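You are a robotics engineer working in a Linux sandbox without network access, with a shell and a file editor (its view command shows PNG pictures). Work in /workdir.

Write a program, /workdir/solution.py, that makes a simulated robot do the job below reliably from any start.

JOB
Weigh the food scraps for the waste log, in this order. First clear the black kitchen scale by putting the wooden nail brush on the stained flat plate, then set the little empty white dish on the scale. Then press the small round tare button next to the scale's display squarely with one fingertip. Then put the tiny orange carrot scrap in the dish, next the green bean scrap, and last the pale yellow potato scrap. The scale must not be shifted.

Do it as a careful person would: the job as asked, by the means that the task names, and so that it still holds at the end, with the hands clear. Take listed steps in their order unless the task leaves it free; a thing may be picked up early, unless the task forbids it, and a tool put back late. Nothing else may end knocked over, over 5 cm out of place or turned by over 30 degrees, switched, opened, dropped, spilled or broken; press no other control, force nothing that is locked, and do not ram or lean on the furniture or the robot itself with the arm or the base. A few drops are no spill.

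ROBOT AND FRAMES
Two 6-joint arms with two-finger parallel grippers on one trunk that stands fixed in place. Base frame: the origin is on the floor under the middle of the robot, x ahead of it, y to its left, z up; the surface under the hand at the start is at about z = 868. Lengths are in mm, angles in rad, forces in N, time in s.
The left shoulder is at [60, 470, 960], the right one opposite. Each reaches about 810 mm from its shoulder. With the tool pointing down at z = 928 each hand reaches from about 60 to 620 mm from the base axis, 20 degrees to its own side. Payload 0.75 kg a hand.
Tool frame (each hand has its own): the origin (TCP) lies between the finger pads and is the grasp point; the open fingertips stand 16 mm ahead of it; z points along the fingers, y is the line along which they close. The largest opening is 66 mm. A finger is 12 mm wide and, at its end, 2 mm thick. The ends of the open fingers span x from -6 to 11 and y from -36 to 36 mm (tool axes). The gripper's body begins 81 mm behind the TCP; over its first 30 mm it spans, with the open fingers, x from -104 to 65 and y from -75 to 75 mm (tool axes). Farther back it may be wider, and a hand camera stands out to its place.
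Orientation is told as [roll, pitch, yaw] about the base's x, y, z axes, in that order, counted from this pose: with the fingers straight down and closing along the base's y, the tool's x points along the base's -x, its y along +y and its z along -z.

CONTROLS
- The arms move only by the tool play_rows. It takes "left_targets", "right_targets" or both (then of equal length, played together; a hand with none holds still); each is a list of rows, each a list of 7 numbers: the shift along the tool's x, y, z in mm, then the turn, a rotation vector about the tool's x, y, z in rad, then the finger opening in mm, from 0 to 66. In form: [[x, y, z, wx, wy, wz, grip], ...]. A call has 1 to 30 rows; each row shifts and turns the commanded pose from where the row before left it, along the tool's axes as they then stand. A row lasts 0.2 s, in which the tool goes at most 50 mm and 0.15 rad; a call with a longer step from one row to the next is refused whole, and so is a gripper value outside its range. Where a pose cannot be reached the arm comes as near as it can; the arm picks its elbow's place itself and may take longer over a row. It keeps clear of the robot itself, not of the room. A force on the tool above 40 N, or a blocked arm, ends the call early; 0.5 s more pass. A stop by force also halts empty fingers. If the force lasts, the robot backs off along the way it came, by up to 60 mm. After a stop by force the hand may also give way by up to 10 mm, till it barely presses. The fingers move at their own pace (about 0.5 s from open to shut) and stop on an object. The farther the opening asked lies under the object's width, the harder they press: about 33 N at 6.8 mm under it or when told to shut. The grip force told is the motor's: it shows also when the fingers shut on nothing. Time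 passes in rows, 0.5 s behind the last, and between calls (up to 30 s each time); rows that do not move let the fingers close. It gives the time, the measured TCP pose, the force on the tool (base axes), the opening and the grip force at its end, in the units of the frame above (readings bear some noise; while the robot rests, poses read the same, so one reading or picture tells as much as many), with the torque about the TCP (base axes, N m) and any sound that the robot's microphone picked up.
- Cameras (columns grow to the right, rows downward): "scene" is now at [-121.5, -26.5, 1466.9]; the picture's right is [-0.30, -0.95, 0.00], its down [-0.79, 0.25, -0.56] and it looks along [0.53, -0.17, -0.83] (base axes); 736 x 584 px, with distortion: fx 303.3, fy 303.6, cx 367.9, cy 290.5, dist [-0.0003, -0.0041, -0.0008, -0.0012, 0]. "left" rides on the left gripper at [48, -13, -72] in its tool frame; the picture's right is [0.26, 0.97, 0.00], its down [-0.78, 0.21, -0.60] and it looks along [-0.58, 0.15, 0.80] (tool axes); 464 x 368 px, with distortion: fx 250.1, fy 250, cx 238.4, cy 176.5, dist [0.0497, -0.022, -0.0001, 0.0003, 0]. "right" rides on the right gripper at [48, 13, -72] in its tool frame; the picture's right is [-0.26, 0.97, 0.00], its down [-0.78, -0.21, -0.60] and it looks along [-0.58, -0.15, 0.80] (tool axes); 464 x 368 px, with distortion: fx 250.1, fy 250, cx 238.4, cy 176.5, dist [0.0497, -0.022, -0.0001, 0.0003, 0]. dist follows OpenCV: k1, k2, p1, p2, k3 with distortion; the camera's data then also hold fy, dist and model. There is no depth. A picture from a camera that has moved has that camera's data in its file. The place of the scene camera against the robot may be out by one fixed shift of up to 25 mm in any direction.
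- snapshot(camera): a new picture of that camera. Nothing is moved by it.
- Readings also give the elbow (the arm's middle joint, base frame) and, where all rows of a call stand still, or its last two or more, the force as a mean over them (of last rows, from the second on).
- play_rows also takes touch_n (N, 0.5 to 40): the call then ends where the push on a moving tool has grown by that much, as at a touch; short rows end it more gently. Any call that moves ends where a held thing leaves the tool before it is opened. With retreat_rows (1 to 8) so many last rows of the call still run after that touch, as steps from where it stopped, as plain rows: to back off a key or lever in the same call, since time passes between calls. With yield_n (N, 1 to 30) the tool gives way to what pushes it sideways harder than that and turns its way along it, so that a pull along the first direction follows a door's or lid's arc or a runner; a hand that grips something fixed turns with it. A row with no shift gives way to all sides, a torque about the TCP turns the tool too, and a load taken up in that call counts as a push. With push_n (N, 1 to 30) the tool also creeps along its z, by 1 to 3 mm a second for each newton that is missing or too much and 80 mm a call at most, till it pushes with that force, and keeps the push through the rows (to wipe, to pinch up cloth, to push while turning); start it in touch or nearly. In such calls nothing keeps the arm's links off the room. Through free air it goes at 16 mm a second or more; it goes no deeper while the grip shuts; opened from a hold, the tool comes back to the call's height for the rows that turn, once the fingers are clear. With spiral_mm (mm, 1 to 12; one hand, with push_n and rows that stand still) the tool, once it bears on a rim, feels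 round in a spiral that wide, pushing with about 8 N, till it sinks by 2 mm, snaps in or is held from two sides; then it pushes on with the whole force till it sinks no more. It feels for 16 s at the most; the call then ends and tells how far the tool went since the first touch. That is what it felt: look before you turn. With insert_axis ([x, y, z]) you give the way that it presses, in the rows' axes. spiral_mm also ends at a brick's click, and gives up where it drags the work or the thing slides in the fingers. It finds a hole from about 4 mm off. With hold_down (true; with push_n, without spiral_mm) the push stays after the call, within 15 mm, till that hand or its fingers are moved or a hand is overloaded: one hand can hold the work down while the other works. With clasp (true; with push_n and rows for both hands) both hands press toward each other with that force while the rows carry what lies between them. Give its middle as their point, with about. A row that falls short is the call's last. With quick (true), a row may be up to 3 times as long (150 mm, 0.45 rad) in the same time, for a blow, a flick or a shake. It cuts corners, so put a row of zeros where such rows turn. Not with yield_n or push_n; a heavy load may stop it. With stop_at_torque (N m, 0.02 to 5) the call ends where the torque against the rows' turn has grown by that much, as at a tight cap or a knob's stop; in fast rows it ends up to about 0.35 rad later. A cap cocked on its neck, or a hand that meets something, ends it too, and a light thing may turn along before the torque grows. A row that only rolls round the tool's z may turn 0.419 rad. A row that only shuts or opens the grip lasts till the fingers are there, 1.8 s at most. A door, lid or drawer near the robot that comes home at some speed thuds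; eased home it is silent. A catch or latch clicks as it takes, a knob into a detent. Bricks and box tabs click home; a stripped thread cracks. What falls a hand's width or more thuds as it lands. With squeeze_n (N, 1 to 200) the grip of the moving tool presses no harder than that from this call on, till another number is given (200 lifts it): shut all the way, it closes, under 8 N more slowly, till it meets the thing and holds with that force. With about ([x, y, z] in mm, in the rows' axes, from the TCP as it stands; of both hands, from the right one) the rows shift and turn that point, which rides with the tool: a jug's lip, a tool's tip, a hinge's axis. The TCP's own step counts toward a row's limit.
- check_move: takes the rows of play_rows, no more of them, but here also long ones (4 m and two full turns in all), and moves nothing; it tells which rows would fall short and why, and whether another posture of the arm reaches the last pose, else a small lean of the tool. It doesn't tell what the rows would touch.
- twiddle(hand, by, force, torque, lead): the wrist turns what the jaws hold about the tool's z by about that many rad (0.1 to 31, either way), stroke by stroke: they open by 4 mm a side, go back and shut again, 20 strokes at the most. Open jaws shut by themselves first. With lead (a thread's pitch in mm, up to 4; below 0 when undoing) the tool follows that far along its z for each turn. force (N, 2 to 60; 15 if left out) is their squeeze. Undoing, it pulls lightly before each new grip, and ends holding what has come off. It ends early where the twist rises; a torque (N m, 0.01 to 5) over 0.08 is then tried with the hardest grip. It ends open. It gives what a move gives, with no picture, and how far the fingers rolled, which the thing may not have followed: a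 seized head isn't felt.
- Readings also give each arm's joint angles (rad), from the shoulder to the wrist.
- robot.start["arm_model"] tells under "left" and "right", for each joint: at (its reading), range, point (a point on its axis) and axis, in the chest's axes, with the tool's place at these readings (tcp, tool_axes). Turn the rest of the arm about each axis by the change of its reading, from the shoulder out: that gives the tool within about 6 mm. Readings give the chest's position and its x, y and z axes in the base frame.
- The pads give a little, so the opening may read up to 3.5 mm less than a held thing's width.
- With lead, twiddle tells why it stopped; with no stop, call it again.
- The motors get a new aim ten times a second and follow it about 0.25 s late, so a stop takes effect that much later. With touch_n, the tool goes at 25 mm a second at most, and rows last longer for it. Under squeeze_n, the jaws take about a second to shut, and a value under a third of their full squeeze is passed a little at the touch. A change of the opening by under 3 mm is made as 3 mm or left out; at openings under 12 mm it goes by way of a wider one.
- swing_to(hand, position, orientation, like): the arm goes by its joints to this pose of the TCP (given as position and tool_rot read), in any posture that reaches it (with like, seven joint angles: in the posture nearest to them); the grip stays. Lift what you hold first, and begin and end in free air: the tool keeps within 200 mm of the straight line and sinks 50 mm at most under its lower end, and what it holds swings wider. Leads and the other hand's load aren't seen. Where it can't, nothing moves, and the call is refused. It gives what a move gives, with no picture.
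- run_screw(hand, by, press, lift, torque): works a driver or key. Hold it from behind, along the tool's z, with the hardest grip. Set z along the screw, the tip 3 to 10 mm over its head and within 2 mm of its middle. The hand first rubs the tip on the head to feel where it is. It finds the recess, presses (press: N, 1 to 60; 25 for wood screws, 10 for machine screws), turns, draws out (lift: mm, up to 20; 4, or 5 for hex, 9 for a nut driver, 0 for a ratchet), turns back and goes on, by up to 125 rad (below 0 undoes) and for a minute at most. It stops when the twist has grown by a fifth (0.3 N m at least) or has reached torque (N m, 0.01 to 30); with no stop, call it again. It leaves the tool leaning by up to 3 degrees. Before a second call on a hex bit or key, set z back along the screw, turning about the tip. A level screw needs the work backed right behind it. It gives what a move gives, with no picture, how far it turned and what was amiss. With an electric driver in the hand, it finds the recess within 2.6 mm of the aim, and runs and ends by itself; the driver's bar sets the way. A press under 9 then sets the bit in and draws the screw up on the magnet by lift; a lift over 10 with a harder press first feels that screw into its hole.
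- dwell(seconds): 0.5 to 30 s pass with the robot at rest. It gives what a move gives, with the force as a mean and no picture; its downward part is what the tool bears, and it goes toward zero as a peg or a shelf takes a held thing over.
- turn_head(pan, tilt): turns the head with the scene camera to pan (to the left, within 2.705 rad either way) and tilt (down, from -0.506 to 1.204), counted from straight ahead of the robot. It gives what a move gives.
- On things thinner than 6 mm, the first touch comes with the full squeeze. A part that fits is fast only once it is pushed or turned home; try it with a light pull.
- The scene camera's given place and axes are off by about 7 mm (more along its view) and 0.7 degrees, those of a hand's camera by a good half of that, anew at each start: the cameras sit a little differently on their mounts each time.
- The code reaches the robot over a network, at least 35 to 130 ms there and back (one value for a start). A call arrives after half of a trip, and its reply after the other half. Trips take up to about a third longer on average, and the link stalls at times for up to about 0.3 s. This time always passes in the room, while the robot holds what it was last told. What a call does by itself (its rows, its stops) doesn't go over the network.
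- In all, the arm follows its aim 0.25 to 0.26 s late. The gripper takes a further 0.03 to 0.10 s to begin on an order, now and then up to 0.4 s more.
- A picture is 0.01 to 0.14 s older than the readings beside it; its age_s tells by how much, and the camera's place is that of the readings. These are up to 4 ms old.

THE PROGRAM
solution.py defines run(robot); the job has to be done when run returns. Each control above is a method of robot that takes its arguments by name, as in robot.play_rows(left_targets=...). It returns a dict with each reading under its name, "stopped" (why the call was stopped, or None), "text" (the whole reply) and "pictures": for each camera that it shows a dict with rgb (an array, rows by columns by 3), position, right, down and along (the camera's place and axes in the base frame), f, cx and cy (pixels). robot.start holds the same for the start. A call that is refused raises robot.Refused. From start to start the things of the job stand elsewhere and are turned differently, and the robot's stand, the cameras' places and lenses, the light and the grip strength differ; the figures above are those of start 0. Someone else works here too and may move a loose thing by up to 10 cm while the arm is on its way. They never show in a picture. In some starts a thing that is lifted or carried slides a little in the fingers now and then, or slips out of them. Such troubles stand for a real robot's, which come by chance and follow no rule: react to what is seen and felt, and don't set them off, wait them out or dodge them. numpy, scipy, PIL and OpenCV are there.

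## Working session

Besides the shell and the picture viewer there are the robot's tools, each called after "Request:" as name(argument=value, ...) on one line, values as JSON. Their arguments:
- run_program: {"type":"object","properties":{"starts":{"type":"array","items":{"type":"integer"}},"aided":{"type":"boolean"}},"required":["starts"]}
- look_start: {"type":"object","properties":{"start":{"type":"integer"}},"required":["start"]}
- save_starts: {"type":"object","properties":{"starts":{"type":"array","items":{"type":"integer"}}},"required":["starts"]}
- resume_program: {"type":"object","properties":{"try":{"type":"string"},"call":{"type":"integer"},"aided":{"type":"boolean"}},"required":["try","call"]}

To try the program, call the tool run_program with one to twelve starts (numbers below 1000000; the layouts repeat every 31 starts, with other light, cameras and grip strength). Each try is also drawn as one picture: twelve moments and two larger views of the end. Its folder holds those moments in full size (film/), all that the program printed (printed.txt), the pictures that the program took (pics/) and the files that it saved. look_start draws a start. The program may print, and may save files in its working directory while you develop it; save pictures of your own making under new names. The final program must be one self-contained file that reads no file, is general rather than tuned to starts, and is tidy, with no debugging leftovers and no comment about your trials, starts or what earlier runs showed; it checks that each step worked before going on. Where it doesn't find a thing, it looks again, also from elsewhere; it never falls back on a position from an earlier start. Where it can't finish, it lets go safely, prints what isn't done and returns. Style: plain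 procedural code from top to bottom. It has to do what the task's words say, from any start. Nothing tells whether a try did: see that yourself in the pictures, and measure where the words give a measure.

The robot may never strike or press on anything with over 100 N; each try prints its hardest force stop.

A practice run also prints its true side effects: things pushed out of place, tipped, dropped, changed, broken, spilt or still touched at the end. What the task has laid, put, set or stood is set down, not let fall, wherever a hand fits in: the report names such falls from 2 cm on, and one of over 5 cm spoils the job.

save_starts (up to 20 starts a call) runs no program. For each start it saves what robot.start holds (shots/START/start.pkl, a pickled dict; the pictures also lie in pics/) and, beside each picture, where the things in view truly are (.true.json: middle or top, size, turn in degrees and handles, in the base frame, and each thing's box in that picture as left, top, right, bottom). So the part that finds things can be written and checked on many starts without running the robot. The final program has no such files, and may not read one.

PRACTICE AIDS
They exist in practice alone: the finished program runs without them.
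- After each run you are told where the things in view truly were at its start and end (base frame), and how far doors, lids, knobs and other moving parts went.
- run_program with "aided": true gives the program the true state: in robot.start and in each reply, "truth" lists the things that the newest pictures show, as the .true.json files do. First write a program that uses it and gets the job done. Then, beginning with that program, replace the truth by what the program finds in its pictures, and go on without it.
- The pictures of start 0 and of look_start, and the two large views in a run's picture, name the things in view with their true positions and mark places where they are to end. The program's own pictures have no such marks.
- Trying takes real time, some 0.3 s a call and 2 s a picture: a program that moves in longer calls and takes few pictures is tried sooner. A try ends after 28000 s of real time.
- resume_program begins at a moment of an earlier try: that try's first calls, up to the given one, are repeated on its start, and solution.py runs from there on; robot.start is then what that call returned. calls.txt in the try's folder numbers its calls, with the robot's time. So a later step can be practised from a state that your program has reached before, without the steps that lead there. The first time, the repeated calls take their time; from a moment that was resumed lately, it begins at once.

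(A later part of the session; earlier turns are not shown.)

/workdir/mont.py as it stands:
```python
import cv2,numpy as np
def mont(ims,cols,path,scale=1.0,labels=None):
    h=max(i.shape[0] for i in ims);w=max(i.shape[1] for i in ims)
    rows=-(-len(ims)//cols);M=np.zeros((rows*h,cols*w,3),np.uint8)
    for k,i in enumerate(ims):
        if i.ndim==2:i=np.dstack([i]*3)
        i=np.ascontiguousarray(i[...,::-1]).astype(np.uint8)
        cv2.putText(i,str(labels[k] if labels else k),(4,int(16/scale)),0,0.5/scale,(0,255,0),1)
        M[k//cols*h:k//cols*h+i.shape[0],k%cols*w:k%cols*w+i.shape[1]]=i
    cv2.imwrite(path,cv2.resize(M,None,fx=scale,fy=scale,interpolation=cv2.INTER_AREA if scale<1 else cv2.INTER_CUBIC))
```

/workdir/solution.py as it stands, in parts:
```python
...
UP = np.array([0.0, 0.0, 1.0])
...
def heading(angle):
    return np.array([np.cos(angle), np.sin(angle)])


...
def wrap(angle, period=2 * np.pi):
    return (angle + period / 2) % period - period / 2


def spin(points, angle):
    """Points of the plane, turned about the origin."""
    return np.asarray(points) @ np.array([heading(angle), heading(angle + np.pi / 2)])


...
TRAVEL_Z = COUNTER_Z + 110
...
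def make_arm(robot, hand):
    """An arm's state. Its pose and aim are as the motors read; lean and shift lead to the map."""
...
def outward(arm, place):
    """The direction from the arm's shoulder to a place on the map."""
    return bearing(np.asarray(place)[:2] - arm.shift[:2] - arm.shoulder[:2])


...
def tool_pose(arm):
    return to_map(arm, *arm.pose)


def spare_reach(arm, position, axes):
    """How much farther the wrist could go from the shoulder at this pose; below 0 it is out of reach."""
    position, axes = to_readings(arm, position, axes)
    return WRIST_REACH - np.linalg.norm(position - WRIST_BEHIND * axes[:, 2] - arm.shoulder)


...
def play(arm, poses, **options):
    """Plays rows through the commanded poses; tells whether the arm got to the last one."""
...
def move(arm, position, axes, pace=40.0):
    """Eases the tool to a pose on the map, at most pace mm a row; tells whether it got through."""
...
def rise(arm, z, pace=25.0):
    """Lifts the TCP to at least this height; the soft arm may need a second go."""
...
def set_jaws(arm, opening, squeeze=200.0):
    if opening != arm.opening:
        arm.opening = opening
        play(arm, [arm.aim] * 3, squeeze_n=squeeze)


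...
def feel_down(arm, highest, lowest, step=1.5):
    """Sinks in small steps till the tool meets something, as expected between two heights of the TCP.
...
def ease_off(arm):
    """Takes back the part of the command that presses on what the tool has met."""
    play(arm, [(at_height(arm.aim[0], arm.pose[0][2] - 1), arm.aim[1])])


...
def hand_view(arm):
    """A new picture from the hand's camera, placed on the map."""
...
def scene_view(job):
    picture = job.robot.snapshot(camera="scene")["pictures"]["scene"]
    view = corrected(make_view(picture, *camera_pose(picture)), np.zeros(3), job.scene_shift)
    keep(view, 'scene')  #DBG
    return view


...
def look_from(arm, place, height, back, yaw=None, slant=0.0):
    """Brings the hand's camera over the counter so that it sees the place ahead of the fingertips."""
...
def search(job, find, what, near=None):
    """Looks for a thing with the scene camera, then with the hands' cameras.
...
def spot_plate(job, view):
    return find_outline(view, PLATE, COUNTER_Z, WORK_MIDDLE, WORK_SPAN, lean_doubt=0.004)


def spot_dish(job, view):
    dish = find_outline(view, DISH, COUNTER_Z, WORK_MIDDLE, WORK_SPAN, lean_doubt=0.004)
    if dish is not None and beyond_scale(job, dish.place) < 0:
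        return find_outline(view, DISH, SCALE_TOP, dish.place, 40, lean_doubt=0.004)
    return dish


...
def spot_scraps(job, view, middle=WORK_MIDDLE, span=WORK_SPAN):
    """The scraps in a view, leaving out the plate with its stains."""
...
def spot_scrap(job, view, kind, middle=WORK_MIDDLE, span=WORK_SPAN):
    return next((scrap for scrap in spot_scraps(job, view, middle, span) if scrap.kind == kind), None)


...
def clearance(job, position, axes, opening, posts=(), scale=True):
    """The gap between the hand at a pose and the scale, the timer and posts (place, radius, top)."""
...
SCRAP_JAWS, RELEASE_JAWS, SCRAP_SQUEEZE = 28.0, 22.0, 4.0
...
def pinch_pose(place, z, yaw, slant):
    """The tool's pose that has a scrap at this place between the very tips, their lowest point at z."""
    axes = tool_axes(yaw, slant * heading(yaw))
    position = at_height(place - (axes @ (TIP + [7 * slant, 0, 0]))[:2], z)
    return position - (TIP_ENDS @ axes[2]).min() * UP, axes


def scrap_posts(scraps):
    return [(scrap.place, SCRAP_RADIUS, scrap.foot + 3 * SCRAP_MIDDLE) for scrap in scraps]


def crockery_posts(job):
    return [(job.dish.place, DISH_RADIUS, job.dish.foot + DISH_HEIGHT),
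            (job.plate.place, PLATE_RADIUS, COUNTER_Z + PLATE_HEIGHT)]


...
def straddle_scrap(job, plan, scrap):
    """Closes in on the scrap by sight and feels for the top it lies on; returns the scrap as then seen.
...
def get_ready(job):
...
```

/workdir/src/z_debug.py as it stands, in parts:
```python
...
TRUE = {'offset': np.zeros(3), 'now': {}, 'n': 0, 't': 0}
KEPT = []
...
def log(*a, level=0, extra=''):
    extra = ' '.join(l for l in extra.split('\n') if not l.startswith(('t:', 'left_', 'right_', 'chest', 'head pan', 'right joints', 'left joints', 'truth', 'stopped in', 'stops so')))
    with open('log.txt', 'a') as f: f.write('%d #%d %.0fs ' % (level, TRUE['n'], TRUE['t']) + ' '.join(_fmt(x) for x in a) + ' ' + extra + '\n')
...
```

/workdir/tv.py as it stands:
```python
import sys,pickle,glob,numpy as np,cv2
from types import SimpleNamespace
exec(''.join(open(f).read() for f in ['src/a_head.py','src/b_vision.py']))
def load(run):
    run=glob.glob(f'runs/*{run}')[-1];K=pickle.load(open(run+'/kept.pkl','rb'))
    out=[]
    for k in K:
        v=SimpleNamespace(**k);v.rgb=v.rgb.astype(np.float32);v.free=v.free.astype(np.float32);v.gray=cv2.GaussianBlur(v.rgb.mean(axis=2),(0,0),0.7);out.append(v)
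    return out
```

View /workdir/v/a.png

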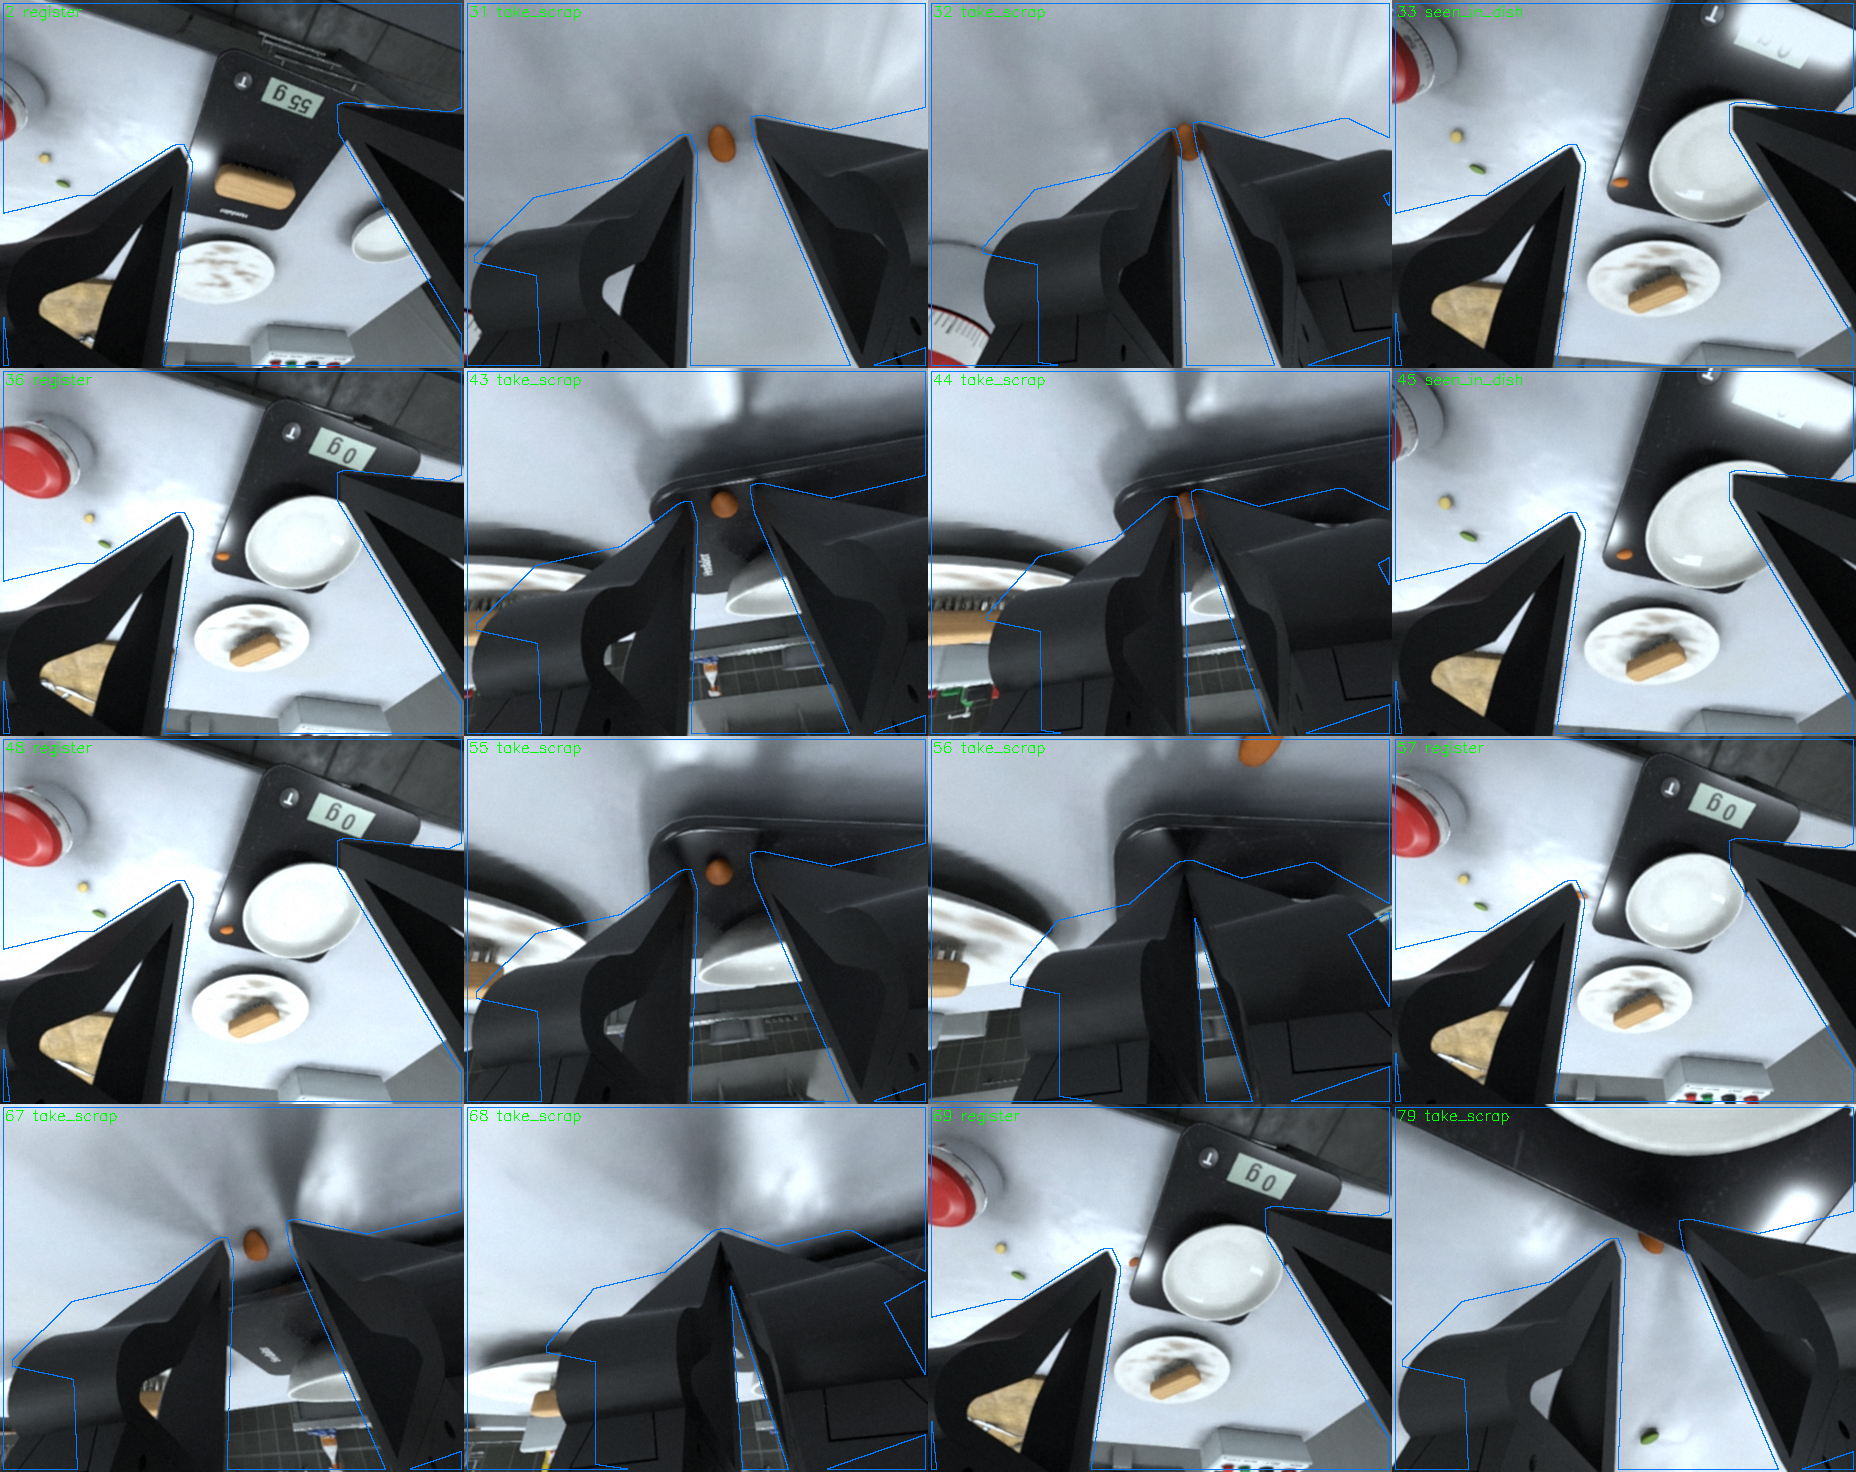

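```bash
cd /workdir && cat crop.py; grep -B8 -A3 "pinch 0.00" runs/018_start4/log.txt | cut -c1-200; grep -B12 "left the tool" runs/018_start15/log.txt runs/018_start24/log.txt -h | cut -c1-170 | grep -v "^1.*moved"; grep -B8 -m1 "left the tool" runs/018_start9/log.txt | cut -c1-170
```

```text
from tv import *
from mont import mont
ims=[];lab=[]
for run,idx in eval(sys.argv[1]):
    K=load(run)
    for i in idx:
        im=K[i].rgb[70:220,160:320]
        im=(255*(im/255)**0.7).astype(np.uint8)
        ims.append(cv2.resize(im,None,fx=2,fy=2,interpolation=cv2.INTER_CUBIC));lab.append(f'{run[4:]} {i}')
mont(ims,6,'v/a.png',1.0,lab)
2 #248 330s play right 1 [ 351.3 -198.8  876.6] [4.2 2.  7.4] [1.0, 1.6, 12.4] 27.50  
2 #249 331s play right 1 [ 351.3 -198.8  875.1] [4.2 2.  8.9] [1.3, 1.9, 15.1] 27.50  
0 #249 331s touch right at 883.8 in 892.00 870.00 steps [ 1.9  0.9  1.6  1.3  1.6  0.9  0.4 -0. ] trail 8.89 push 15.10 5.90 
0 #249 331s z fix 0.20 -0.19 
2 #250 332s play right 1 [ 351.3 -198.8  883. ] [4.1 1.7 1.1] [-0.7, 0.1, 0.4] 28.20  
1 #251 332s pic 51 right take_scrap 
0 #251 332s off [-0.2  0.1] [-0.7  0.3] (16.48 9.75) 
2 #252 335s play right 3 [ 351.3 -198.8  883. ] [3.4 0.8 1.1] [3.8, 5.2, 4.0] 0.00  
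0 #252 335s pinch 0.00 
1 #253 335s pic 52 right take_scrap 
2 #254 336s play right 3 [ 351.3 -198.8  883. ] [ 4.8 -2.7  1.2] [-0.2, -2.1, 2.7] 27.50  
2 #255 340s play right 15 [ 356.1 -200.   989.6] [  1.8  -2.1 -11.6] [-0.2, -1.4, -8.5] 27.90  
2 #234 315s play right 1 [ 408.3 -310.2  875.9] [1.3 2.6 8.1] [3.6, 2.1, 16.1] 27.80  
0 #234 315s touch right at 883.6 in 892.00 870.00 steps [2.2 1.2 2.1 1.9 0.4 1.6 0.3 0.1] trail 8.14 push 16.10 5.90 
0 #234 315s z fix 0.38 -0.38 
2 #235 316s play right 1 [ 408.3 -310.2  883. ] [0.8 2.5 1.1] [-3.8, -1.8, 0.2] 28.30  
1 #236 316s pic 51 right take_scrap 
0 #236 316s off [0.3 0.9] [0.1 0.5] (15.75 10.77) 
2 #237 319s play right 3 [ 408.3 -310.2  883. ] [0.8 2.9 1.1] [-2.1, -1.6, 1.3] 9.40  
0 #237 319s pinch 9.40 
1 #238 319s pic 52 right take_scrap 
0 #238 319s way [array([340.6, -38.1, 946. ])] 
2 #239 322s play right 11 [ 411. -309.  957.] [ -3.    0.6 -13. ] [1.3, 1.2, -9.3] 9.40  
0 #240 325s play right 19 [ 393.2 -153.4  944.7] [0. 0. 0.] [-3.8, -3.1, -2.7] 0.00 stopped in row 11 (right hand): the held thing left the tool; the commanded pose is no
--
2 #150 205s play left 1 [412.7 -32.1 877.2] [-0.7  0.8  9.4] [6.5, -7.7, 11.2] 27.90  
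2 #151 205s play left 1 [412.7 -32.1 875.7] [-0.6  0.8 10.8] [8.0, -7.8, 12.9] 28.20  
2 #152 206s play left 1 [412.7 -32.1 874.2] [-0.5  0.7 12.3] [8.9, -9.7, 15.7] 28.20  
0 #152 206s touch left at 885.9 in 893.87 871.87 steps [ 1.6  1.4  3.   0.2  1.5 -0.   0.1 -0. ] trail 12.32 push 15.70 8.30 
0 #152 206s z fix -0.02 -0.59 
2 #153 207s play left 1 [412.7 -32.1 885.5] [-1.4  1.5  1.2] [-12.1, 16.3, -2.5] 27.90  
1 #154 207s pic 34 left take_scrap 
0 #154 207s off [1.8 0.3] [1.6 0.3] (14.70 9.80) 
2 #155 209s play left 3 [412.7 -32.1 885.5] [-2.3  0.5  1. ] [6.6, -8.1, 5.5] 10.80  
0 #155 209s pinch 10.80 
1 #156 209s pic 35 left take_scrap 
0 #156 209s way [array([396.5,  96.2, 946. ])] 
0 #157 211s play left 11 [410.7 -30.  910.9] [0. 0. 0.] [6.7, -9.2, 3.6] 0.00 stopped in row 5 (left hand): the held thing left the tool; the commanded pose is now the me
1 #131 193s pic 31 right take_scrap 
0 #131 193s off [ 0.3 -0.5] [ 0.1 -0.6] (15.74 10.73) 
2 #132 196s play right 3 [ 485.6 -130.1  883.2] [0.2 1.1 1.4] [-18.9, -15.6, -0.8] 10.40  
0 #132 196s pinch 10.40 
1 #133 196s pic 32 right take_scrap 
0 #133 196s way [array([364.2,  79.6, 948. ])] 
2 #134 198s play right 11 [ 479.2 -135.1  967.8] [  0.    0.9 -21.2] [-0.3, -1.8, -8.3] 10.40  
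1 #134 198s moved right rise [ 441.4 -111.5  948. ] err [ 1.2  1.  -1.6] [-0.1  0.  -0. ] tries 1 
0 #135 205s play right 30 [430.6   5.1 947.3] [0. 0. 0.] [11.1, 14.4, 4.9] 0.00 stopped in row 25 (right hand): the held thing left the tool; the commanded pose is now th
```

```bash
cd /workdir && python3 crop.py "[('018_start4',[50,51,52]),('018_start15',[51,52]),('018_start24',[34,35]),('018_start9',[31,32,43,44,55,56,67,68]),('018_start30',[31,32])]"
```

```text
(no output)
```

View /workdir/v/a.png

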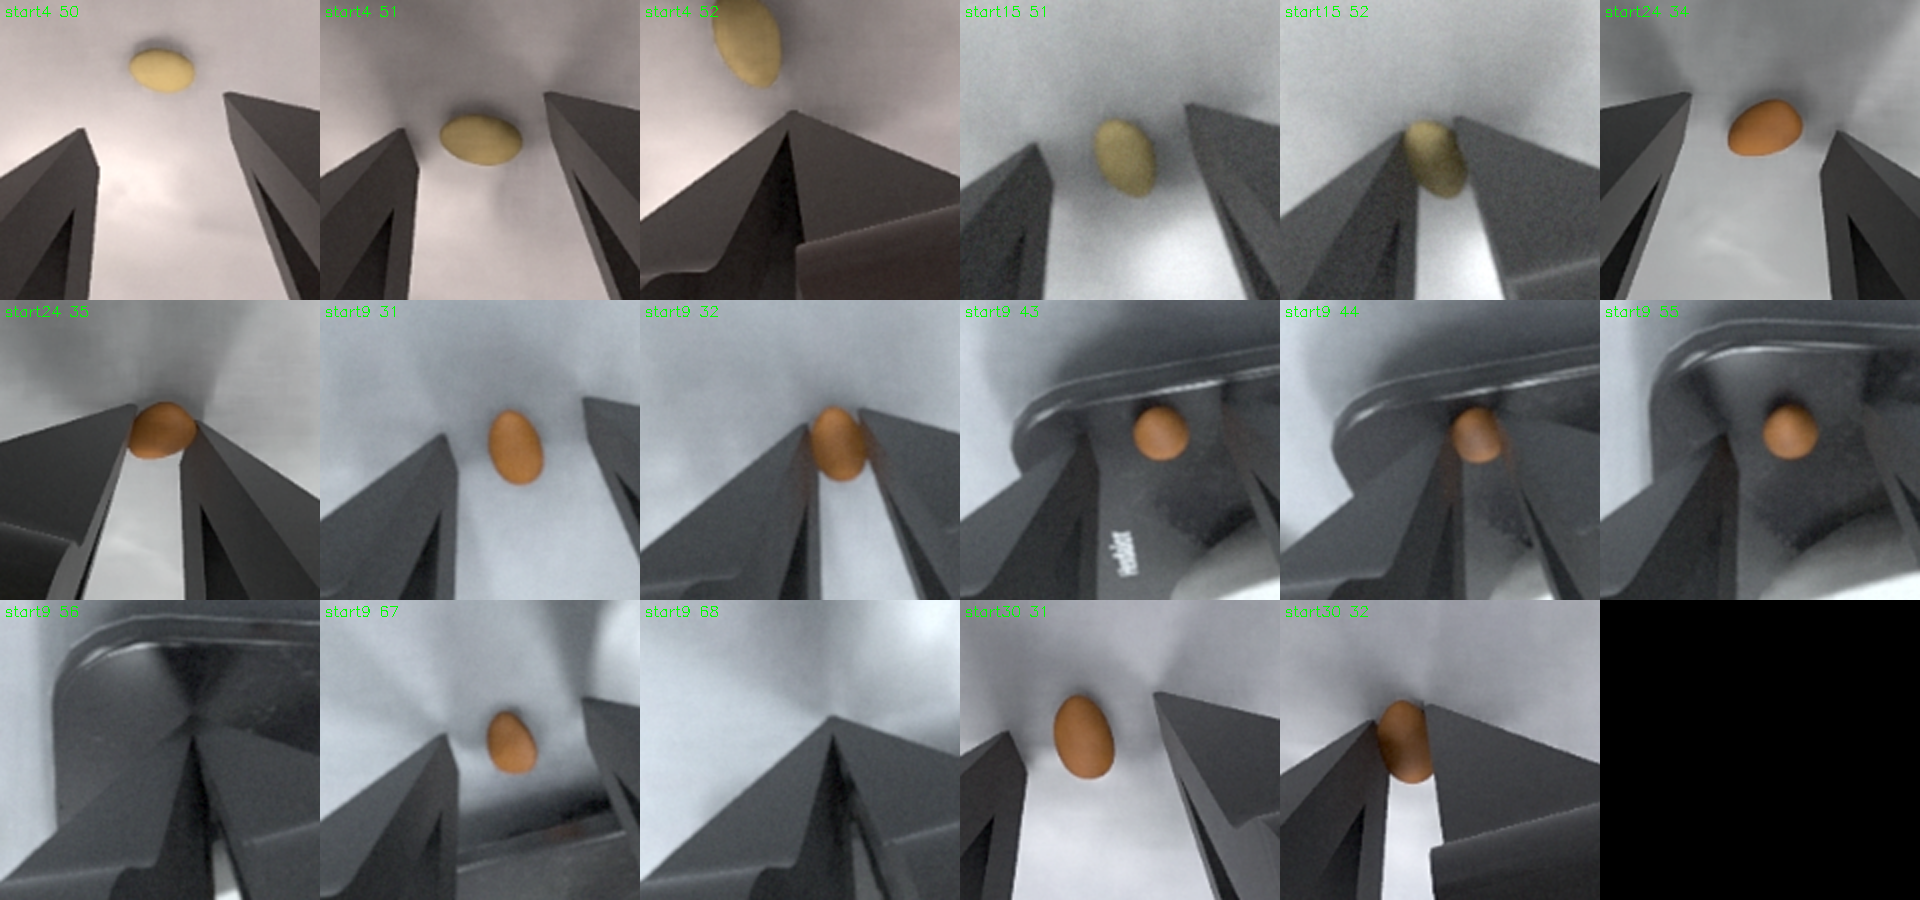

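```bash
cd /workdir && cat > src/zz_pinch.py <<'E'

def _test(robot):
    job = SimpleNamespace(robot=robot, arms=[make_arm(robot, hand) for hand in ("left", "right")],
                          scene_shift=np.zeros(3), scale=None, plate=None, dish=None, timer=None)
    get_ready(job)
    job.plate = search(job, lambda view: spot_plate(job, view), "plate")
    job.dish = search(job, lambda view: spot_dish(job, view), "dish")
    arm = job.arms[1]
    rng = np.random.default_rng(int(job.scale.place[0] * 100))
    scraps = {s.kind: s for s in spot_scraps(job, scene_view(job))}
    done = 0
    for trial in range(400):
        if done >= NTRIALS or not scraps: break
        kind = rng.choice(list(scraps))
        scrap = scraps[kind]
        slant = np.radians(rng.choice(SLANTS)); askew = np.radians(rng.choice(ASKEWS))
        def options(scrap):
            posts = crockery_posts(job) + scrap_posts([s for k, s in scraps.items() if k != kind])
            out = []
            for yaw in (scrap.yaw + askew, scrap.yaw - askew, scrap.yaw + askew + np.pi, scrap.yaw - askew + np.pi):
                roll = wrap(yaw - outward(arm, scrap.place))
                position, axes = pinch_pose(scrap.place, scrap.foot, yaw, slant)
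                if abs(roll) < 2.1 and spare_reach(arm, position + 45 * UP, axes) > 0 and clearance(job, position, axes, SCRAP_JAWS, posts) > 7:
                    out.append((abs(roll), outward(arm, scrap.place) + roll))
            return sorted(out)
        if not options(scrap): continue
        if getattr(scrap, 'stale', True):
            seen = spot_scrap(job, look_from(arm, scrap.place, 125, 0), kind, scrap.place, 150)
            if seen is None:
                del scraps[kind]; continue
            scrap = scraps[kind] = seen; scrap.stale = False
            if not options(scrap): continue
        yaw = options(scrap)[0][1]
        want = rng.uniform(*WANT); press = rng.choice(PRESS); squeeze = float(rng.choice(SQUEEZE))
        plan = SimpleNamespace(arm=arm, kind=kind, pinch=SimpleNamespace(yaw=yaw, slant=slant), drift=want * heading(yaw))
        set_jaws(arm, SCRAP_JAWS)
        scrap.stale = True
        seen = straddle_scrap(job, plan, scrap)
        close_up = seen and spot_scrap(job, hand_view(arm), kind, seen.place, 25)
        if close_up is not None:
            along, across = (spin((pinch_pose(s.place, s.foot, yaw, slant)[0] - tool_pose(arm)[0])[:2], -yaw) for s in (seen, close_up))
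            before = np.array(TRUE['now'][kind + ' scrap']['centre'])
            if press: play(arm, [(arm.aim[0] - press * UP, arm.aim[1])])
            set_jaws(arm, 0.0, squeeze); w0 = arm.width
            hand_view(arm)
            after = np.array(TRUE['now'][kind + ' scrap']['centre'])
            position, axes = tool_pose(arm)
            w1 = w2 = 0
            if w0 > 3:
                rise(arm, position[2] + 40, 12.0); w1 = arm.width
                if w1 > 3:
                    move(arm, position + 10 * UP, axes, 8.0); w2 = arm.width
                    if w2 > 3 and feel_down(arm, position[2] + 8, position[2] - 8): ease_off(arm)
            log('TRIAL', kind, 'slant %.0f ask %.0f press %.0f sq %.1f a %.1f a2 %.1f c %.1f w0 %.1f w1 %.1f w2 %.1f moved %.1f pic %d' % (np.degrees(slant), np.degrees(abs(wrap(yaw - scrap.yaw, np.pi))), press, squeeze, along[0], across[0], across[1], w0, w1, w2, (after - before)[:2] @ heading(yaw), len(KEPT) - 1))
            done += 1
        set_jaws(arm, SCRAP_JAWS)
        rise(arm, TRAVEL_Z, 25.0)
    print('trials', done)
_run = _test
NTRIALS, SLANTS, ASKEWS, WANT, PRESS, SQUEEZE = 40, [0, 0, 20, 30, 30, -20], [0, 0, 45, 90], (-4.5, 4.5), [0, 5], [4]
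E
cat > build.py <<'E'
import sys,glob
s=''.join(open(f).read() for f in sorted(glob.glob('src/[a-y]_*.py')))
if 'final' in sys.argv: s=''.join(l for l in s.splitlines(True) if not l.rstrip().endswith('#DBG'))
else:
    s+=open('src/z_debug.py').read()
    for a in sys.argv[1:]: s+=open(f'src/zz_{a}.py').read()
compile(s,'solution.py','exec');open('solution.py','w').write(s)
E
python3 build.py pinch
```

```text
(no output)
```

Request:
run_program(starts=[23,15,4,30], aided=true)

```text
start 23: the program ran to its end; ended at 1768 s after 1561 calls; force stops 0; side effects: none; picture: runs/019_start23/film.png
truly, at the start (base frame, mm): nail brush middle [315.0, -99.0, 903.0], turned -86.0 degrees; used plate middle [583.0, -85.0, 878.0], turned 177.0 degrees; tablet dish middle [416.0, 121.0, 883.0], turned -158.0 degrees; kitchen scale pan top [315.0, -99.0, 886.0], turned -86.0 degrees; kitchen scale tare button middle [215.0, -161.0, 887.0], slid to -0.0 (shut 0.0, open 2.0); bean scrap middle [413.0, -293.0, 871.0], turned -28.0 degrees; potato scrap middle [442.0, -405.0, 871.0], turned -124.0 degrees; kitchen scale middle [297.0, -100.0, 877.0], turned -86.0 degrees; dial middle [290.0, -385.0, 916.0], turned to 0.0 degrees (shut 0.0, open 355.0); kitchen timer middle [290.0, -385.0, 885.0], turned -90.0 degrees; fork middle [749.0, -490.0, 890.0], turned 20.0 degrees; main switch middle [809.0, 396.0, 941.0], turned to 0.0 degrees (shut 0.0, open 90.0)
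truly, at the end (base frame, mm): nail brush middle [315.0, -99.0, 903.0], turned -86.0 degrees; used plate middle [583.0, -85.0, 878.0], turned 177.0 degrees; tablet dish middle [416.0, 121.0, 883.0], turned -158.0 degrees; kitchen scale pan top [315.0, -99.0, 886.0], turned -86.0 degrees; kitchen scale tare button middle [215.0, -161.0, 887.0], slid to -0.0 (shut 0.0, open 2.0); bean scrap middle [404.0, -262.0, 871.0], turned 34.0 degrees; kitchen scale middle [297.0, -100.0, 877.0], turned -86.0 degrees; dial middle [290.0, -385.0, 916.0], turned to 0.0 degrees (shut 0.0, open 355.0); kitchen timer middle [290.0, -385.0, 885.0], turned -90.0 degrees; fork middle [749.0, -490.0, 890.0], turned 20.0 degrees; slotted spoon middle [780.0, -602.0, 890.0], turned -105.0 degrees; large wooden board middle [855.0, -518.0, 874.0], turned -90.0 degrees; fork middle [840.0, -377.0, 893.0], turned 69.0 degrees; fork middle [891.0, -358.0, 890.0], turned 144.0 degrees; fork middle [908.0, -480.0, 890.0], turned -34.0 degrees
truly, parts that move: kitchen scale tare button slides from 0 (shut) to 2 (open) mm: -0 at the start, -0 to -0 on the way, -0 at the end; dial turns from 0 (shut) to 355 (open) degrees: 0 at the start, 0 to 0 on the way, 0 at the end; main switch turns from 0 (shut) to 90 (open) degrees: 0 at the start, 0 to 0 on the way, 0 at the end; top bench drawer unit drawer slides from 0 (shut) to 475 (open) mm: 0 at the start, 0 to 0 on the way, 0 at the end; second bench drawer unit drawer slides from 0 (shut) to 475 (open) mm: 0 at the start, 0 to 0 on the way, 0 at the end; left bench cupboard door turns from 0 (shut) to 108 (open) degrees: 0 at the start, 0 to 0 on the way, 0 at the end; right bench cupboard door turns from 0 (shut) to 108 (open) degrees: 0 at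 the start, 0 to 0 on the way, 0 at the end
trials 40

start 15: the program ran to its end; ended at 1439 s after 1234 calls; force stops 0; side effects: carrot scrap was let fall 3 cm into its place; picture: runs/019_start15/film.png
truly, at the start (base frame, mm): nail brush middle [360.0, -45.0, 903.0], turned -105.0 degrees; used plate middle [591.0, -65.0, 878.0], turned 178.0 degrees; tablet dish middle [416.0, 175.0, 883.0], turned 100.0 degrees; kitchen scale pan top [360.0, -45.0, 886.0], turned -105.0 degrees; kitchen scale tare button middle [246.0, -72.0, 887.0], slid to -0.0 (shut 0.0, open 2.0); carrot scrap middle [269.0, -211.0, 871.0], turned -81.0 degrees; bean scrap middle [356.0, -282.0, 871.0], turned -136.0 degrees; potato scrap middle [408.0, -309.0, 871.0], turned 111.0 degrees; kitchen scale middle [343.0, -40.0, 877.0], turned -105.0 degrees; dial middle [290.0, -352.0, 916.0], turned to 0.0 degrees (shut 0.0, open 355.0); kitchen timer middle [290.0, -352.0, 885.0], turned -90.0 degrees; top bench drawer unit drawer middle [468.0, 200.0, 744.0], slid to 0.0 (shut 0.0, open 475.0)
truly, at the end (base frame, mm): nail brush middle [360.0, -45.0, 903.0], turned -105.0 degrees; used plate middle [591.0, -65.0, 878.0], turned 178.0 degrees; tablet dish middle [416.0, 175.0, 883.0], turned 100.0 degrees; kitchen scale pan top [360.0, -45.0, 886.0], turned -105.0 degrees; kitchen scale tare button middle [246.0, -72.0, 887.0], slid to -0.0 (shut 0.0, open 2.0); carrot scrap middle [228.0, -177.0, 871.0], turned 84.0 degrees; bean scrap middle [417.0, -381.0, 871.0], turned -39.0 degrees; kitchen scale middle [343.0, -40.0, 877.0], turned -105.0 degrees; dial middle [290.0, -352.0, 916.0], turned to 0.0 degrees (shut 0.0, open 355.0); kitchen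 timer middle [290.0, -352.0, 885.0], turned -90.0 degrees; fork middle [749.0, -457.0, 890.0], turned 20.0 degrees; fork middle [840.0, -343.0, 893.0], turned 69.0 degrees
truly, parts that move: kitchen scale tare button slides from 0 (shut) to 2 (open) mm: -0 at the start, -0 to -0 on the way, -0 at the end; dial turns from 0 (shut) to 355 (open) degrees: 0 at the start, 0 to 0 on the way, 0 at the end; top bench drawer unit drawer slides from 0 (shut) to 475 (open) mm: 0 at the start, 0 to 0 on the way, 0 at the end; second bench drawer unit drawer slides from 0 (shut) to 475 (open) mm: 0 at the start, 0 to 0 on the way, 0 at the end; left bench cupboard door turns from 0 (shut) to 108 (open) degrees: 0 at the start, 0 to 0 on the way, 0 at the end
trials 38

start 4: the program ran to its end; ended at 1817 s after 1654 calls; force stops 0; side effects: none; picture: runs/019_start4/film.png
truly, at the start (base frame, mm): nail brush middle [333.0, 38.0, 903.0], turned -101.0 degrees; used plate middle [602.0, 72.0, 878.0], turned 139.0 degrees; tablet dish middle [360.0, 312.0, 883.0], turned 14.0 degrees; kitchen scale pan top [333.0, 38.0, 886.0], turned -101.0 degrees; kitchen scale tare button middle [220.0, 3.0, 887.0], slid to -0.0 (shut 0.0, open 2.0); carrot scrap middle [358.0, -147.0, 871.0], turned 170.0 degrees; bean scrap middle [447.0, -152.0, 871.0], turned 176.0 degrees; potato scrap middle [353.0, -202.0, 871.0], turned -94.0 degrees; kitchen scale middle [315.0, 41.0, 877.0], turned -101.0 degrees; dial middle [290.0, -240.0, 916.0], turned to 0.0 degrees (shut 0.0, open 355.0); kitchen timer middle [290.0, -240.0, 885.0], turned -90.0 degrees; top bench drawer unit drawer middle [468.0, 200.0, 744.0], slid to 0.0 (shut 0.0, open 475.0)
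truly, at the end (base frame, mm): nail brush middle [333.0, 38.0, 903.0], turned -101.0 degrees; used plate middle [602.0, 72.0, 878.0], turned 139.0 degrees; tablet dish middle [360.0, 312.0, 883.0], turned 14.0 degrees; kitchen scale pan top [333.0, 38.0, 886.0], turned -101.0 degrees; kitchen scale tare button middle [220.0, 3.0, 887.0], slid to -0.0 (shut 0.0, open 2.0); carrot scrap middle [270.0, -67.0, 871.0], turned 55.0 degrees; bean scrap middle [450.0, -154.0, 871.0], turned 116.0 degrees; kitchen scale middle [315.0, 41.0, 877.0], turned -101.0 degrees; dial middle [290.0, -240.0, 916.0], turned to 0.0 degrees (shut 0.0, open 355.0); kitchen timer middle [290.0, -240.0, 885.0], turned -90.0 degrees; fork middle [749.0, -345.0, 890.0], turned 20.0 degrees; fork middle [840.0, -232.0, 893.0], turned 69.0 degrees; fork middle [891.0, -213.0, 890.0], turned 144.0 degrees; top bench drawer unit drawer middle [468.0, 200.0, 744.0], slid to 0.0 (shut 0.0, open 475.0)
truly, parts that move: kitchen scale tare button slides from 0 (shut) to 2 (open) mm: -0 at the start, -0 to -0 on the way, -0 at the end; dial turns from 0 (shut) to 355 (open) degrees: 0 at the start, 0 to 0 on the way, 0 at the end; top bench drawer unit drawer slides from 0 (shut) to 475 (open) mm: 0 at the start, 0 to 0 on the way, 0 at the end; second bench drawer unit drawer slides from 0 (shut) to 475 (open) mm: 0 at the start, 0 to 0 on the way, 0 at the end; left bench cupboard door turns from 0 (shut) to 108 (open) degrees: 0 at the start, 0 to 0 on the way, 0 at the end
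trials 40

start 30: the program ran to its end; ended at 1685 s after 1380 calls; force stops 0; side effects: none; picture: runs/019_start30/film.png
truly, at the start (base frame, mm): nail brush middle [320.0, -8.0, 903.0], turned -76.0 degrees; used plate middle [550.0, 23.0, 878.0], turned 3.0 degrees; tablet dish middle [325.0, 232.0, 883.0], turned 42.0 degrees; kitchen scale pan top [320.0, -8.0, 886.0], turned -76.0 degrees; kitchen scale tare button middle [232.0, -86.0, 887.0], slid to -0.0 (shut 0.0, open 2.0); carrot scrap middle [298.0, -179.0, 871.0], turned -161.0 degrees; bean scrap middle [464.0, -237.0, 871.0], turned 2.0 degrees; potato scrap middle [318.0, -142.0, 871.0], turned 85.0 degrees; kitchen scale middle [303.0, -12.0, 877.0], turned -76.0 degrees; dial middle [261.0, -280.0, 916.0], turned to 0.0 degrees (shut 0.0, open 355.0); kitchen timer middle [261.0, -280.0, 885.0], turned -90.0 degrees; top bench drawer unit drawer middle [468.0, 200.0, 744.0], slid to 0.0 (shut 0.0, open 475.0)
truly, at the end (base frame, mm): nail brush middle [320.0, -8.0, 903.0], turned -76.0 degrees; used plate middle [550.0, 23.0, 878.0], turned 3.0 degrees; tablet dish middle [325.0, 232.0, 883.0], turned 42.0 degrees; kitchen scale pan top [320.0, -8.0, 886.0], turned -76.0 degrees; kitchen scale tare button middle [232.0, -86.0, 887.0], slid to -0.0 (shut 0.0, open 2.0); carrot scrap middle [290.0, -194.0, 871.0], turned -117.0 degrees; bean scrap middle [475.0, -286.0, 871.0], turned -77.0 degrees; potato scrap middle [297.0, -146.0, 871.0], turned 91.0 degrees; kitchen scale middle [303.0, -12.0, 877.0], turned -76.0 degrees; dial middle [261.0, -280.0, 916.0], turned to 0.0 degrees (shut 0.0, open 355.0); kitchen timer middle [261.0, -280.0, 885.0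], turned -90.0 degrees
truly, parts that move: kitchen scale tare button slides from 0 (shut) to 2 (open) mm: -0 at the start, -0 to -0 on the way, -0 at the end; dial turns from 0 (shut) to 355 (open) degrees: 0 at the start, 0 to 0 on the way, 0 at the end; top bench drawer unit drawer slides from 0 (shut) to 475 (open) mm: 0 at the start, 0 to 0 on the way, 0 at the end; second bench drawer unit drawer slides from 0 (shut) to 475 (open) mm: 0 at the start, 0 to 0 on the way, 0 at the end; left bench cupboard door turns from 0 (shut) to 108 (open) degrees: 0 at the start, 0 to 0 on the way, 0 at the end
trials 40
```

```bash
cd /workdir && cat > trials.py <<'E'
import sys,glob,numpy as np,cv2
T=[]
for d in sorted(sum([glob.glob(f'runs/{a}*') for a in sys.argv[1:]],[])):
    for l in open(d+'/log.txt'):
        if ' TRIAL ' in l:
            p=l.split();i=p.index('TRIAL');t={k:float(v) for k,v in zip(p[i+2::2],p[i+3::2])};t['kind']=p[i+1];t['run']=d[5:];T.append(t)
for sl in sorted({t['slant'] for t in T}):
  for lo,hi in((0,25),(25,65),(65,91)):
    for pr in sorted({(t['press'],t['sq']) for t in T}):
        S=sorted([t for t in T if t['slant']==sl and lo<=t['ask']<hi and (t['press'],t['sq'])==pr],key=lambda t:t['a'])
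        if S: print('sl%3d ask%2d p%d q%.0f:'%(sl,lo,*pr),' '.join('%.1f%s'%(t['a'],('+' if t['w2']>3 else 'D' if t['w1']>3 else 'L' if t['w0']>3 else 'X')+('(%.0f)'%t['moved'] if t['w2']<=3 else '['+t['kind'][0]+'%.0f]'%t['w2'])) for t in S))
E
python3 trials.py 019
```

```text
sl-20 ask 0 p0 q4: -3.5L(-1) -2.4L(0) 0.1L(1) 1.8+[b8] 1.9L(1) 2.0+[c10] 3.3+[p9]
sl-20 ask 0 p5 q4: -3.2L(0) -2.1+[p5] -2.0L(0) -0.9L(1) -0.8+[p10] -0.8L(-0) 1.2L(0) 1.5L(0) 1.7+[c9] 2.9+[c10] 5.0L(0)
sl-20 ask25 p0 q4: 0.3+[p5]
sl-20 ask25 p5 q4: -3.8+[p5]
sl-20 ask65 p0 q4: -3.0+[c16] -1.1+[b16] 3.1+[p16] 3.6X(36) 4.0X(11)
sl-20 ask65 p5 q4: -0.5+[p16] 0.4L(0) 1.5+[p16] 1.8+[c17] 2.2L(0) 5.7X(22)
sl  0 ask 0 p0 q4: -3.2+[b6] -3.0+[p10] -2.2+[b7] -0.7+[p10] -0.0+[p10] 0.1+[b10] 0.6+[b8] 0.7+[b7] 1.5+[b5] 3.5+[b9] 4.0+[b3] 4.3+[c9] 5.1+[p9] 5.2+[p9] 5.2L(0) 6.3+[b7]
sl  0 ask 0 p5 q4: -5.1+[p10] -4.4+[c5] -3.3L(-0) -2.9+[b7] -2.8L(0) -2.2L(0) -1.8+[b8] -1.6L(-0) -0.6L(0) 0.4L(0) 1.1L(0) 1.8+[b9] 2.3+[p10] 2.4L(0) 4.3+[b7] 4.7+[b9]
sl  0 ask25 p0 q4: -1.9+[c10] -1.2X(-55) -0.1+[b12] 1.8X(29) 1.9+[c5] 2.0X(255) 3.8X(92) 5.2X(16) 5.6X(54) 6.4X(95) 7.4X(9)
sl  0 ask25 p5 q4: -3.7+[p10] -2.8L(-0) -2.3+[p12] -1.0L(1) -0.2+[p13] 0.6+[c13] 1.8L(0) 2.3+[p13] 3.0+[c10] 3.1L(-0) 6.1L(2)
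sl  0 ask65 p0 q4: -2.5+[c16] -2.2+[p16] -1.5D(-1) 0.5+[p16] 1.5+[b16] 2.8+[b16] 3.9+[b16] 8.5X(2)
sl  0 ask65 p5 q4: -5.1+[c16] 1.8L(0) 4.0+[p16] 4.7L(0) 5.0+[c16]
sl 20 ask 0 p0 q4: -3.4+[c10] -2.3+[c10] -0.9X(0) -0.0+[c5] 0.9L(2) 1.1X(12) 1.2+[p10] 2.1L(-1) 4.5+[b5]
sl 20 ask 0 p5 q4: -9.7X(-5) -7.2L(0) 0.5L(0) 1.6L(0) 5.4+[c3]
sl 20 ask25 p0 q4: -4.0X(-62) -2.8+[b8] 3.7L(3) 4.2L(2)
sl 20 ask25 p5 q4: -0.6L(0) 0.2X(0)
sl 20 ask65 p0 q4: -4.2+[p16] -1.0L(0) -0.0+[b16] 0.6L(0)
sl 20 ask65 p5 q4: -4.6L(-2) 2.4L(0)
sl 30 ask 0 p0 q4: -7.4X(-96) -6.6+[p9] -5.3+[b9] -4.8+[c10] -2.2+[p10]
sl 30 ask 0 p5 q4: -10.1X(-12) -8.6L(-0) -8.3X(-26) -7.3+[b8] -6.4+[p9] -4.2+[p10] -4.0+[p9] -1.0+[c10] 0.6L(0) 1.2+[p5] 1.8+[p10] 4.3X(3)
sl 30 ask25 p0 q4: -12.2X(0) -6.1X(-115) -5.0X(-13) -0.5X(10) -0.1X(9) 2.3X(7) 3.7X(16)
sl 30 ask25 p5 q4: -7.2X(-17) -3.0L(0) -2.2+[b5] -0.1+[b5]
sl 30 ask65 p0 q4: -7.2X(-106) -6.7X(-1) -4.2+[c16] 0.1L(0)
sl 30 ask65 p5 q4: -6.1L(-5) 1.3X(6)
```

```bash
cd /workdir && grep -h TRIAL runs/019*/log.txt | awk '{ if ($(NF-8)>3 && $(NF-4)<=3) print $5,$7,$9,"p"$11,"a",$15,"c",$19,"w",$21,$23,$25,"pic",$NF }' | sort -k4,4 -k2,2n | awk '{printf "%s%s", $0, (NR%2?"  | ":"\n")}'; echo; grep -h TRIAL runs/019*/log.txt | awk '{ if ($(NF-4)>3 && $9<25) print $5,$7,"p"$11,$21,$23,$25 }' | sort -k3,3 -k2,2n | awk '{printf "%s%s", $0, (NR%4?"  | ":"\n")}'
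```

```text
carrot -20 0 p0 a -2.4 c -1.0 w 9.9 0.0 0.0 pic 60  | carrot -20 0 p0 a 0.1 c -0.7 w 9.0 0.0 0.0 pic 195
potato -20 0 p0 a -3.5 c 0.9 w 9.3 0.0 0.0 pic 200  | potato -20 0 p0 a 1.9 c -0.7 w 9.6 0.0 0.0 pic 91
bean 0 0 p0 a 5.2 c 1.4 w 6.8 0.0 0.0 pic 30  | carrot 0 90 p0 a -1.5 c 0.3 w 16.4 16.1 0.0 pic 186
bean 20 90 p0 a -1.0 c -0.2 w 14.6 0.0 0.0 pic 40  | carrot 20 0 p0 a 0.9 c 3.5 w 8.9 0.0 0.0 pic 143
carrot 20 0 p0 a 2.1 c 0.9 w 9.0 0.0 0.0 pic 75  | potato 20 45 p0 a 3.7 c 3.4 w 8.3 0.3 0.0 pic 105
potato 20 45 p0 a 4.2 c 0.8 w 8.1 0.0 0.0 pic 50  | potato 20 90 p0 a 0.6 c -1.1 w 15.9 0.0 0.0 pic 20
potato 30 90 p0 a 0.1 c -0.2 w 15.3 0.0 0.0 pic 141  | bean -20 0 p5 a -0.9 c -3.9 w 10.2 0.0 0.0 pic 156
bean -20 0 p5 a -2.0 c -5.1 w 15.3 0.0 0.0 pic 25  | bean -20 0 p5 a -3.2 c -1.1 w 14.9 0.0 0.0 pic 20
bean -20 90 p5 a 2.2 c -0.2 w 23.0 0.0 0.0 pic 30  | carrot -20 0 p5 a 1.5 c -0.4 w 16.6 0.0 0.0 pic 70
carrot -20 0 p5 a 5.0 c -1.1 w 22.1 0.0 0.0 pic 86  | carrot -20 90 p5 a 0.4 c 0.5 w 25.6 1.0 0.0 pic 105
potato -20 0 p5 a -0.8 c 2.6 w 15.0 0.0 0.0 pic 150  | potato -20 0 p5 a 1.2 c 0.1 w 20.0 0.0 0.0 pic 156
bean 0 0 p5 a -2.2 c -1.5 w 26.2 0.0 0.0 pic 20  | bean 0 0 p5 a -2.8 c -1.0 w 23.0 0.0 0.0 pic 160
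bean 0 0 p5 a 0.4 c 1.3 w 23.7 0.0 0.0 pic 30  | bean 0 0 p5 a 1.1 c -0.1 w 20.5 0.0 0.0 pic 50
bean 0 90 p5 a 4.7 c -2.0 w 19.2 0.0 0.0 pic 138  | carrot 0 0 p5 a -0.6 c 0.3 w 25.7 0.0 0.0 pic 76
carrot 0 45 p5 a -2.8 c -2.0 w 13.1 0.0 0.0 pic 140  | carrot 0 45 p5 a 1.8 c 0.1 w 21.8 0.0 0.0 pic 125
carrot 0 45 p5 a 3.1 c -0.2 w 18.6 0.0 0.0 pic 40  | carrot 0 45 p5 a 6.1 c 1.9 w 11.2 0.0 0.0 pic 110
carrot 0 90 p5 a 1.8 c 0.5 w 24.0 0.0 0.0 pic 115  | potato 0 0 p5 a -1.6 c -0.8 w 18.9 0.0 0.0 pic 15
potato 0 0 p5 a -3.3 c -1.2 w 15.8 0.5 0.0 pic 68  | potato 0 0 p5 a 2.4 c 0.7 w 17.7 0.0 0.0 pic 181
potato 0 45 p5 a -1.0 c 0.3 w 14.3 0.0 0.0 pic 161  | bean 20 90 p5 a -4.6 c -1.0 w 12.8 1.0 0.0 pic 55
bean 20 90 p5 a 2.4 c 1.5 w 20.7 0.0 0.0 pic 66  | carrot 20 0 p5 a -7.2 c 3.0 w 22.1 0.0 0.0 pic 15
carrot 20 0 p5 a 0.5 c 1.6 w 19.0 0.0 0.0 pic 151  | carrot 20 45 p5 a -0.6 c -0.2 w 26.6 0.0 0.0 pic 130
potato 20 0 p5 a 1.6 c -1.0 w 25.7 0.0 0.0 pic 169  | bean 30 45 p5 a -3.0 c 1.9 w 22.4 0.0 0.0 pic 80
carrot 30 0 p5 a -8.6 c 3.1 w 8.2 0.0 0.0 pic 140  | carrot 30 0 p5 a 0.6 c -0.4 w 24.8 0.0 0.0 pic 20
carrot 30 90 p5 a -6.1 c 1.5 w 6.4 0.0 0.0 pic 120  | 
bean -20 p0 8.2 8.2 8.2  | carrot -20 p0 10.3 10.3 10.3  | potato -20 p0 9.4 9.4 9.4  | bean 0 p0 13.3 4.7 4.7
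bean 0 p0 3.4 3.4 3.4  | bean 0 p0 6.5 6.5 6.5  | bean 0 p0 6.8 6.8 6.8  | bean 0 p0 6.8 6.8 6.8
bean 0 p0 7.1 7.1 7.1  | bean 0 p0 8.5 8.5 8.5  | bean 0 p0 8.8 8.8 8.8  | bean 0 p0 9.6 9.6 9.6
carrot 0 p0 9.4 9.4 9.4  | potato 0 p0 8.6 8.6 8.6  | potato 0 p0 9.1 9.1 9.1  | potato 0 p0 9.6 9.6 9.6
potato 0 p0 9.6 9.6 9.6  | potato 0 p0 9.9 9.9 9.9  | bean 20 p0 4.5 4.8 4.8  | carrot 20 p0 8.5 5.4 5.4
carrot 20 p0 9.8 9.8 9.8  | carrot 20 p0 9.9 9.9 9.9  | potato 20 p0 10.2 10.2 10.2  | bean 30 p0 9.0 9.0 9.0
carrot 30 p0 9.6 9.6 9.6  | potato 30 p0 8.6 8.6 8.6  | potato 30 p0 9.6 9.6 9.6  | carrot -20 p5 9.4 9.4 9.4
carrot -20 p5 9.6 9.6 9.6  | potato -20 p5 5.0 5.0 5.0  | potato -20 p5 9.9 9.9 9.9  | bean 0 p5 7.1 7.1 7.1
bean 0 p5 7.5 7.1 7.1  | bean 0 p5 8.4 8.2 8.2  | bean 0 p5 9.1 9.1 9.1  | bean 0 p5 9.1 9.1 9.1
carrot 0 p5 5.4 5.4 5.4  | potato 0 p5 9.6 9.6 9.6  | potato 0 p5 9.8 9.8 9.8  | carrot 20 p5 3.4 3.4 3.4
bean 30 p5 7.8 7.8 7.8  | carrot 30 p5 10.1 10.1 10.1  | potato 30 p5 10.2 10.2 10.2  | potato 30 p5 10.3 10.3 10.3
potato 30 p5 5.3 5.3 5.3  | potato 30 p5 8.6 8.6 8.6  | potato 30 p5 9.8 8.9 8.9  | 
```

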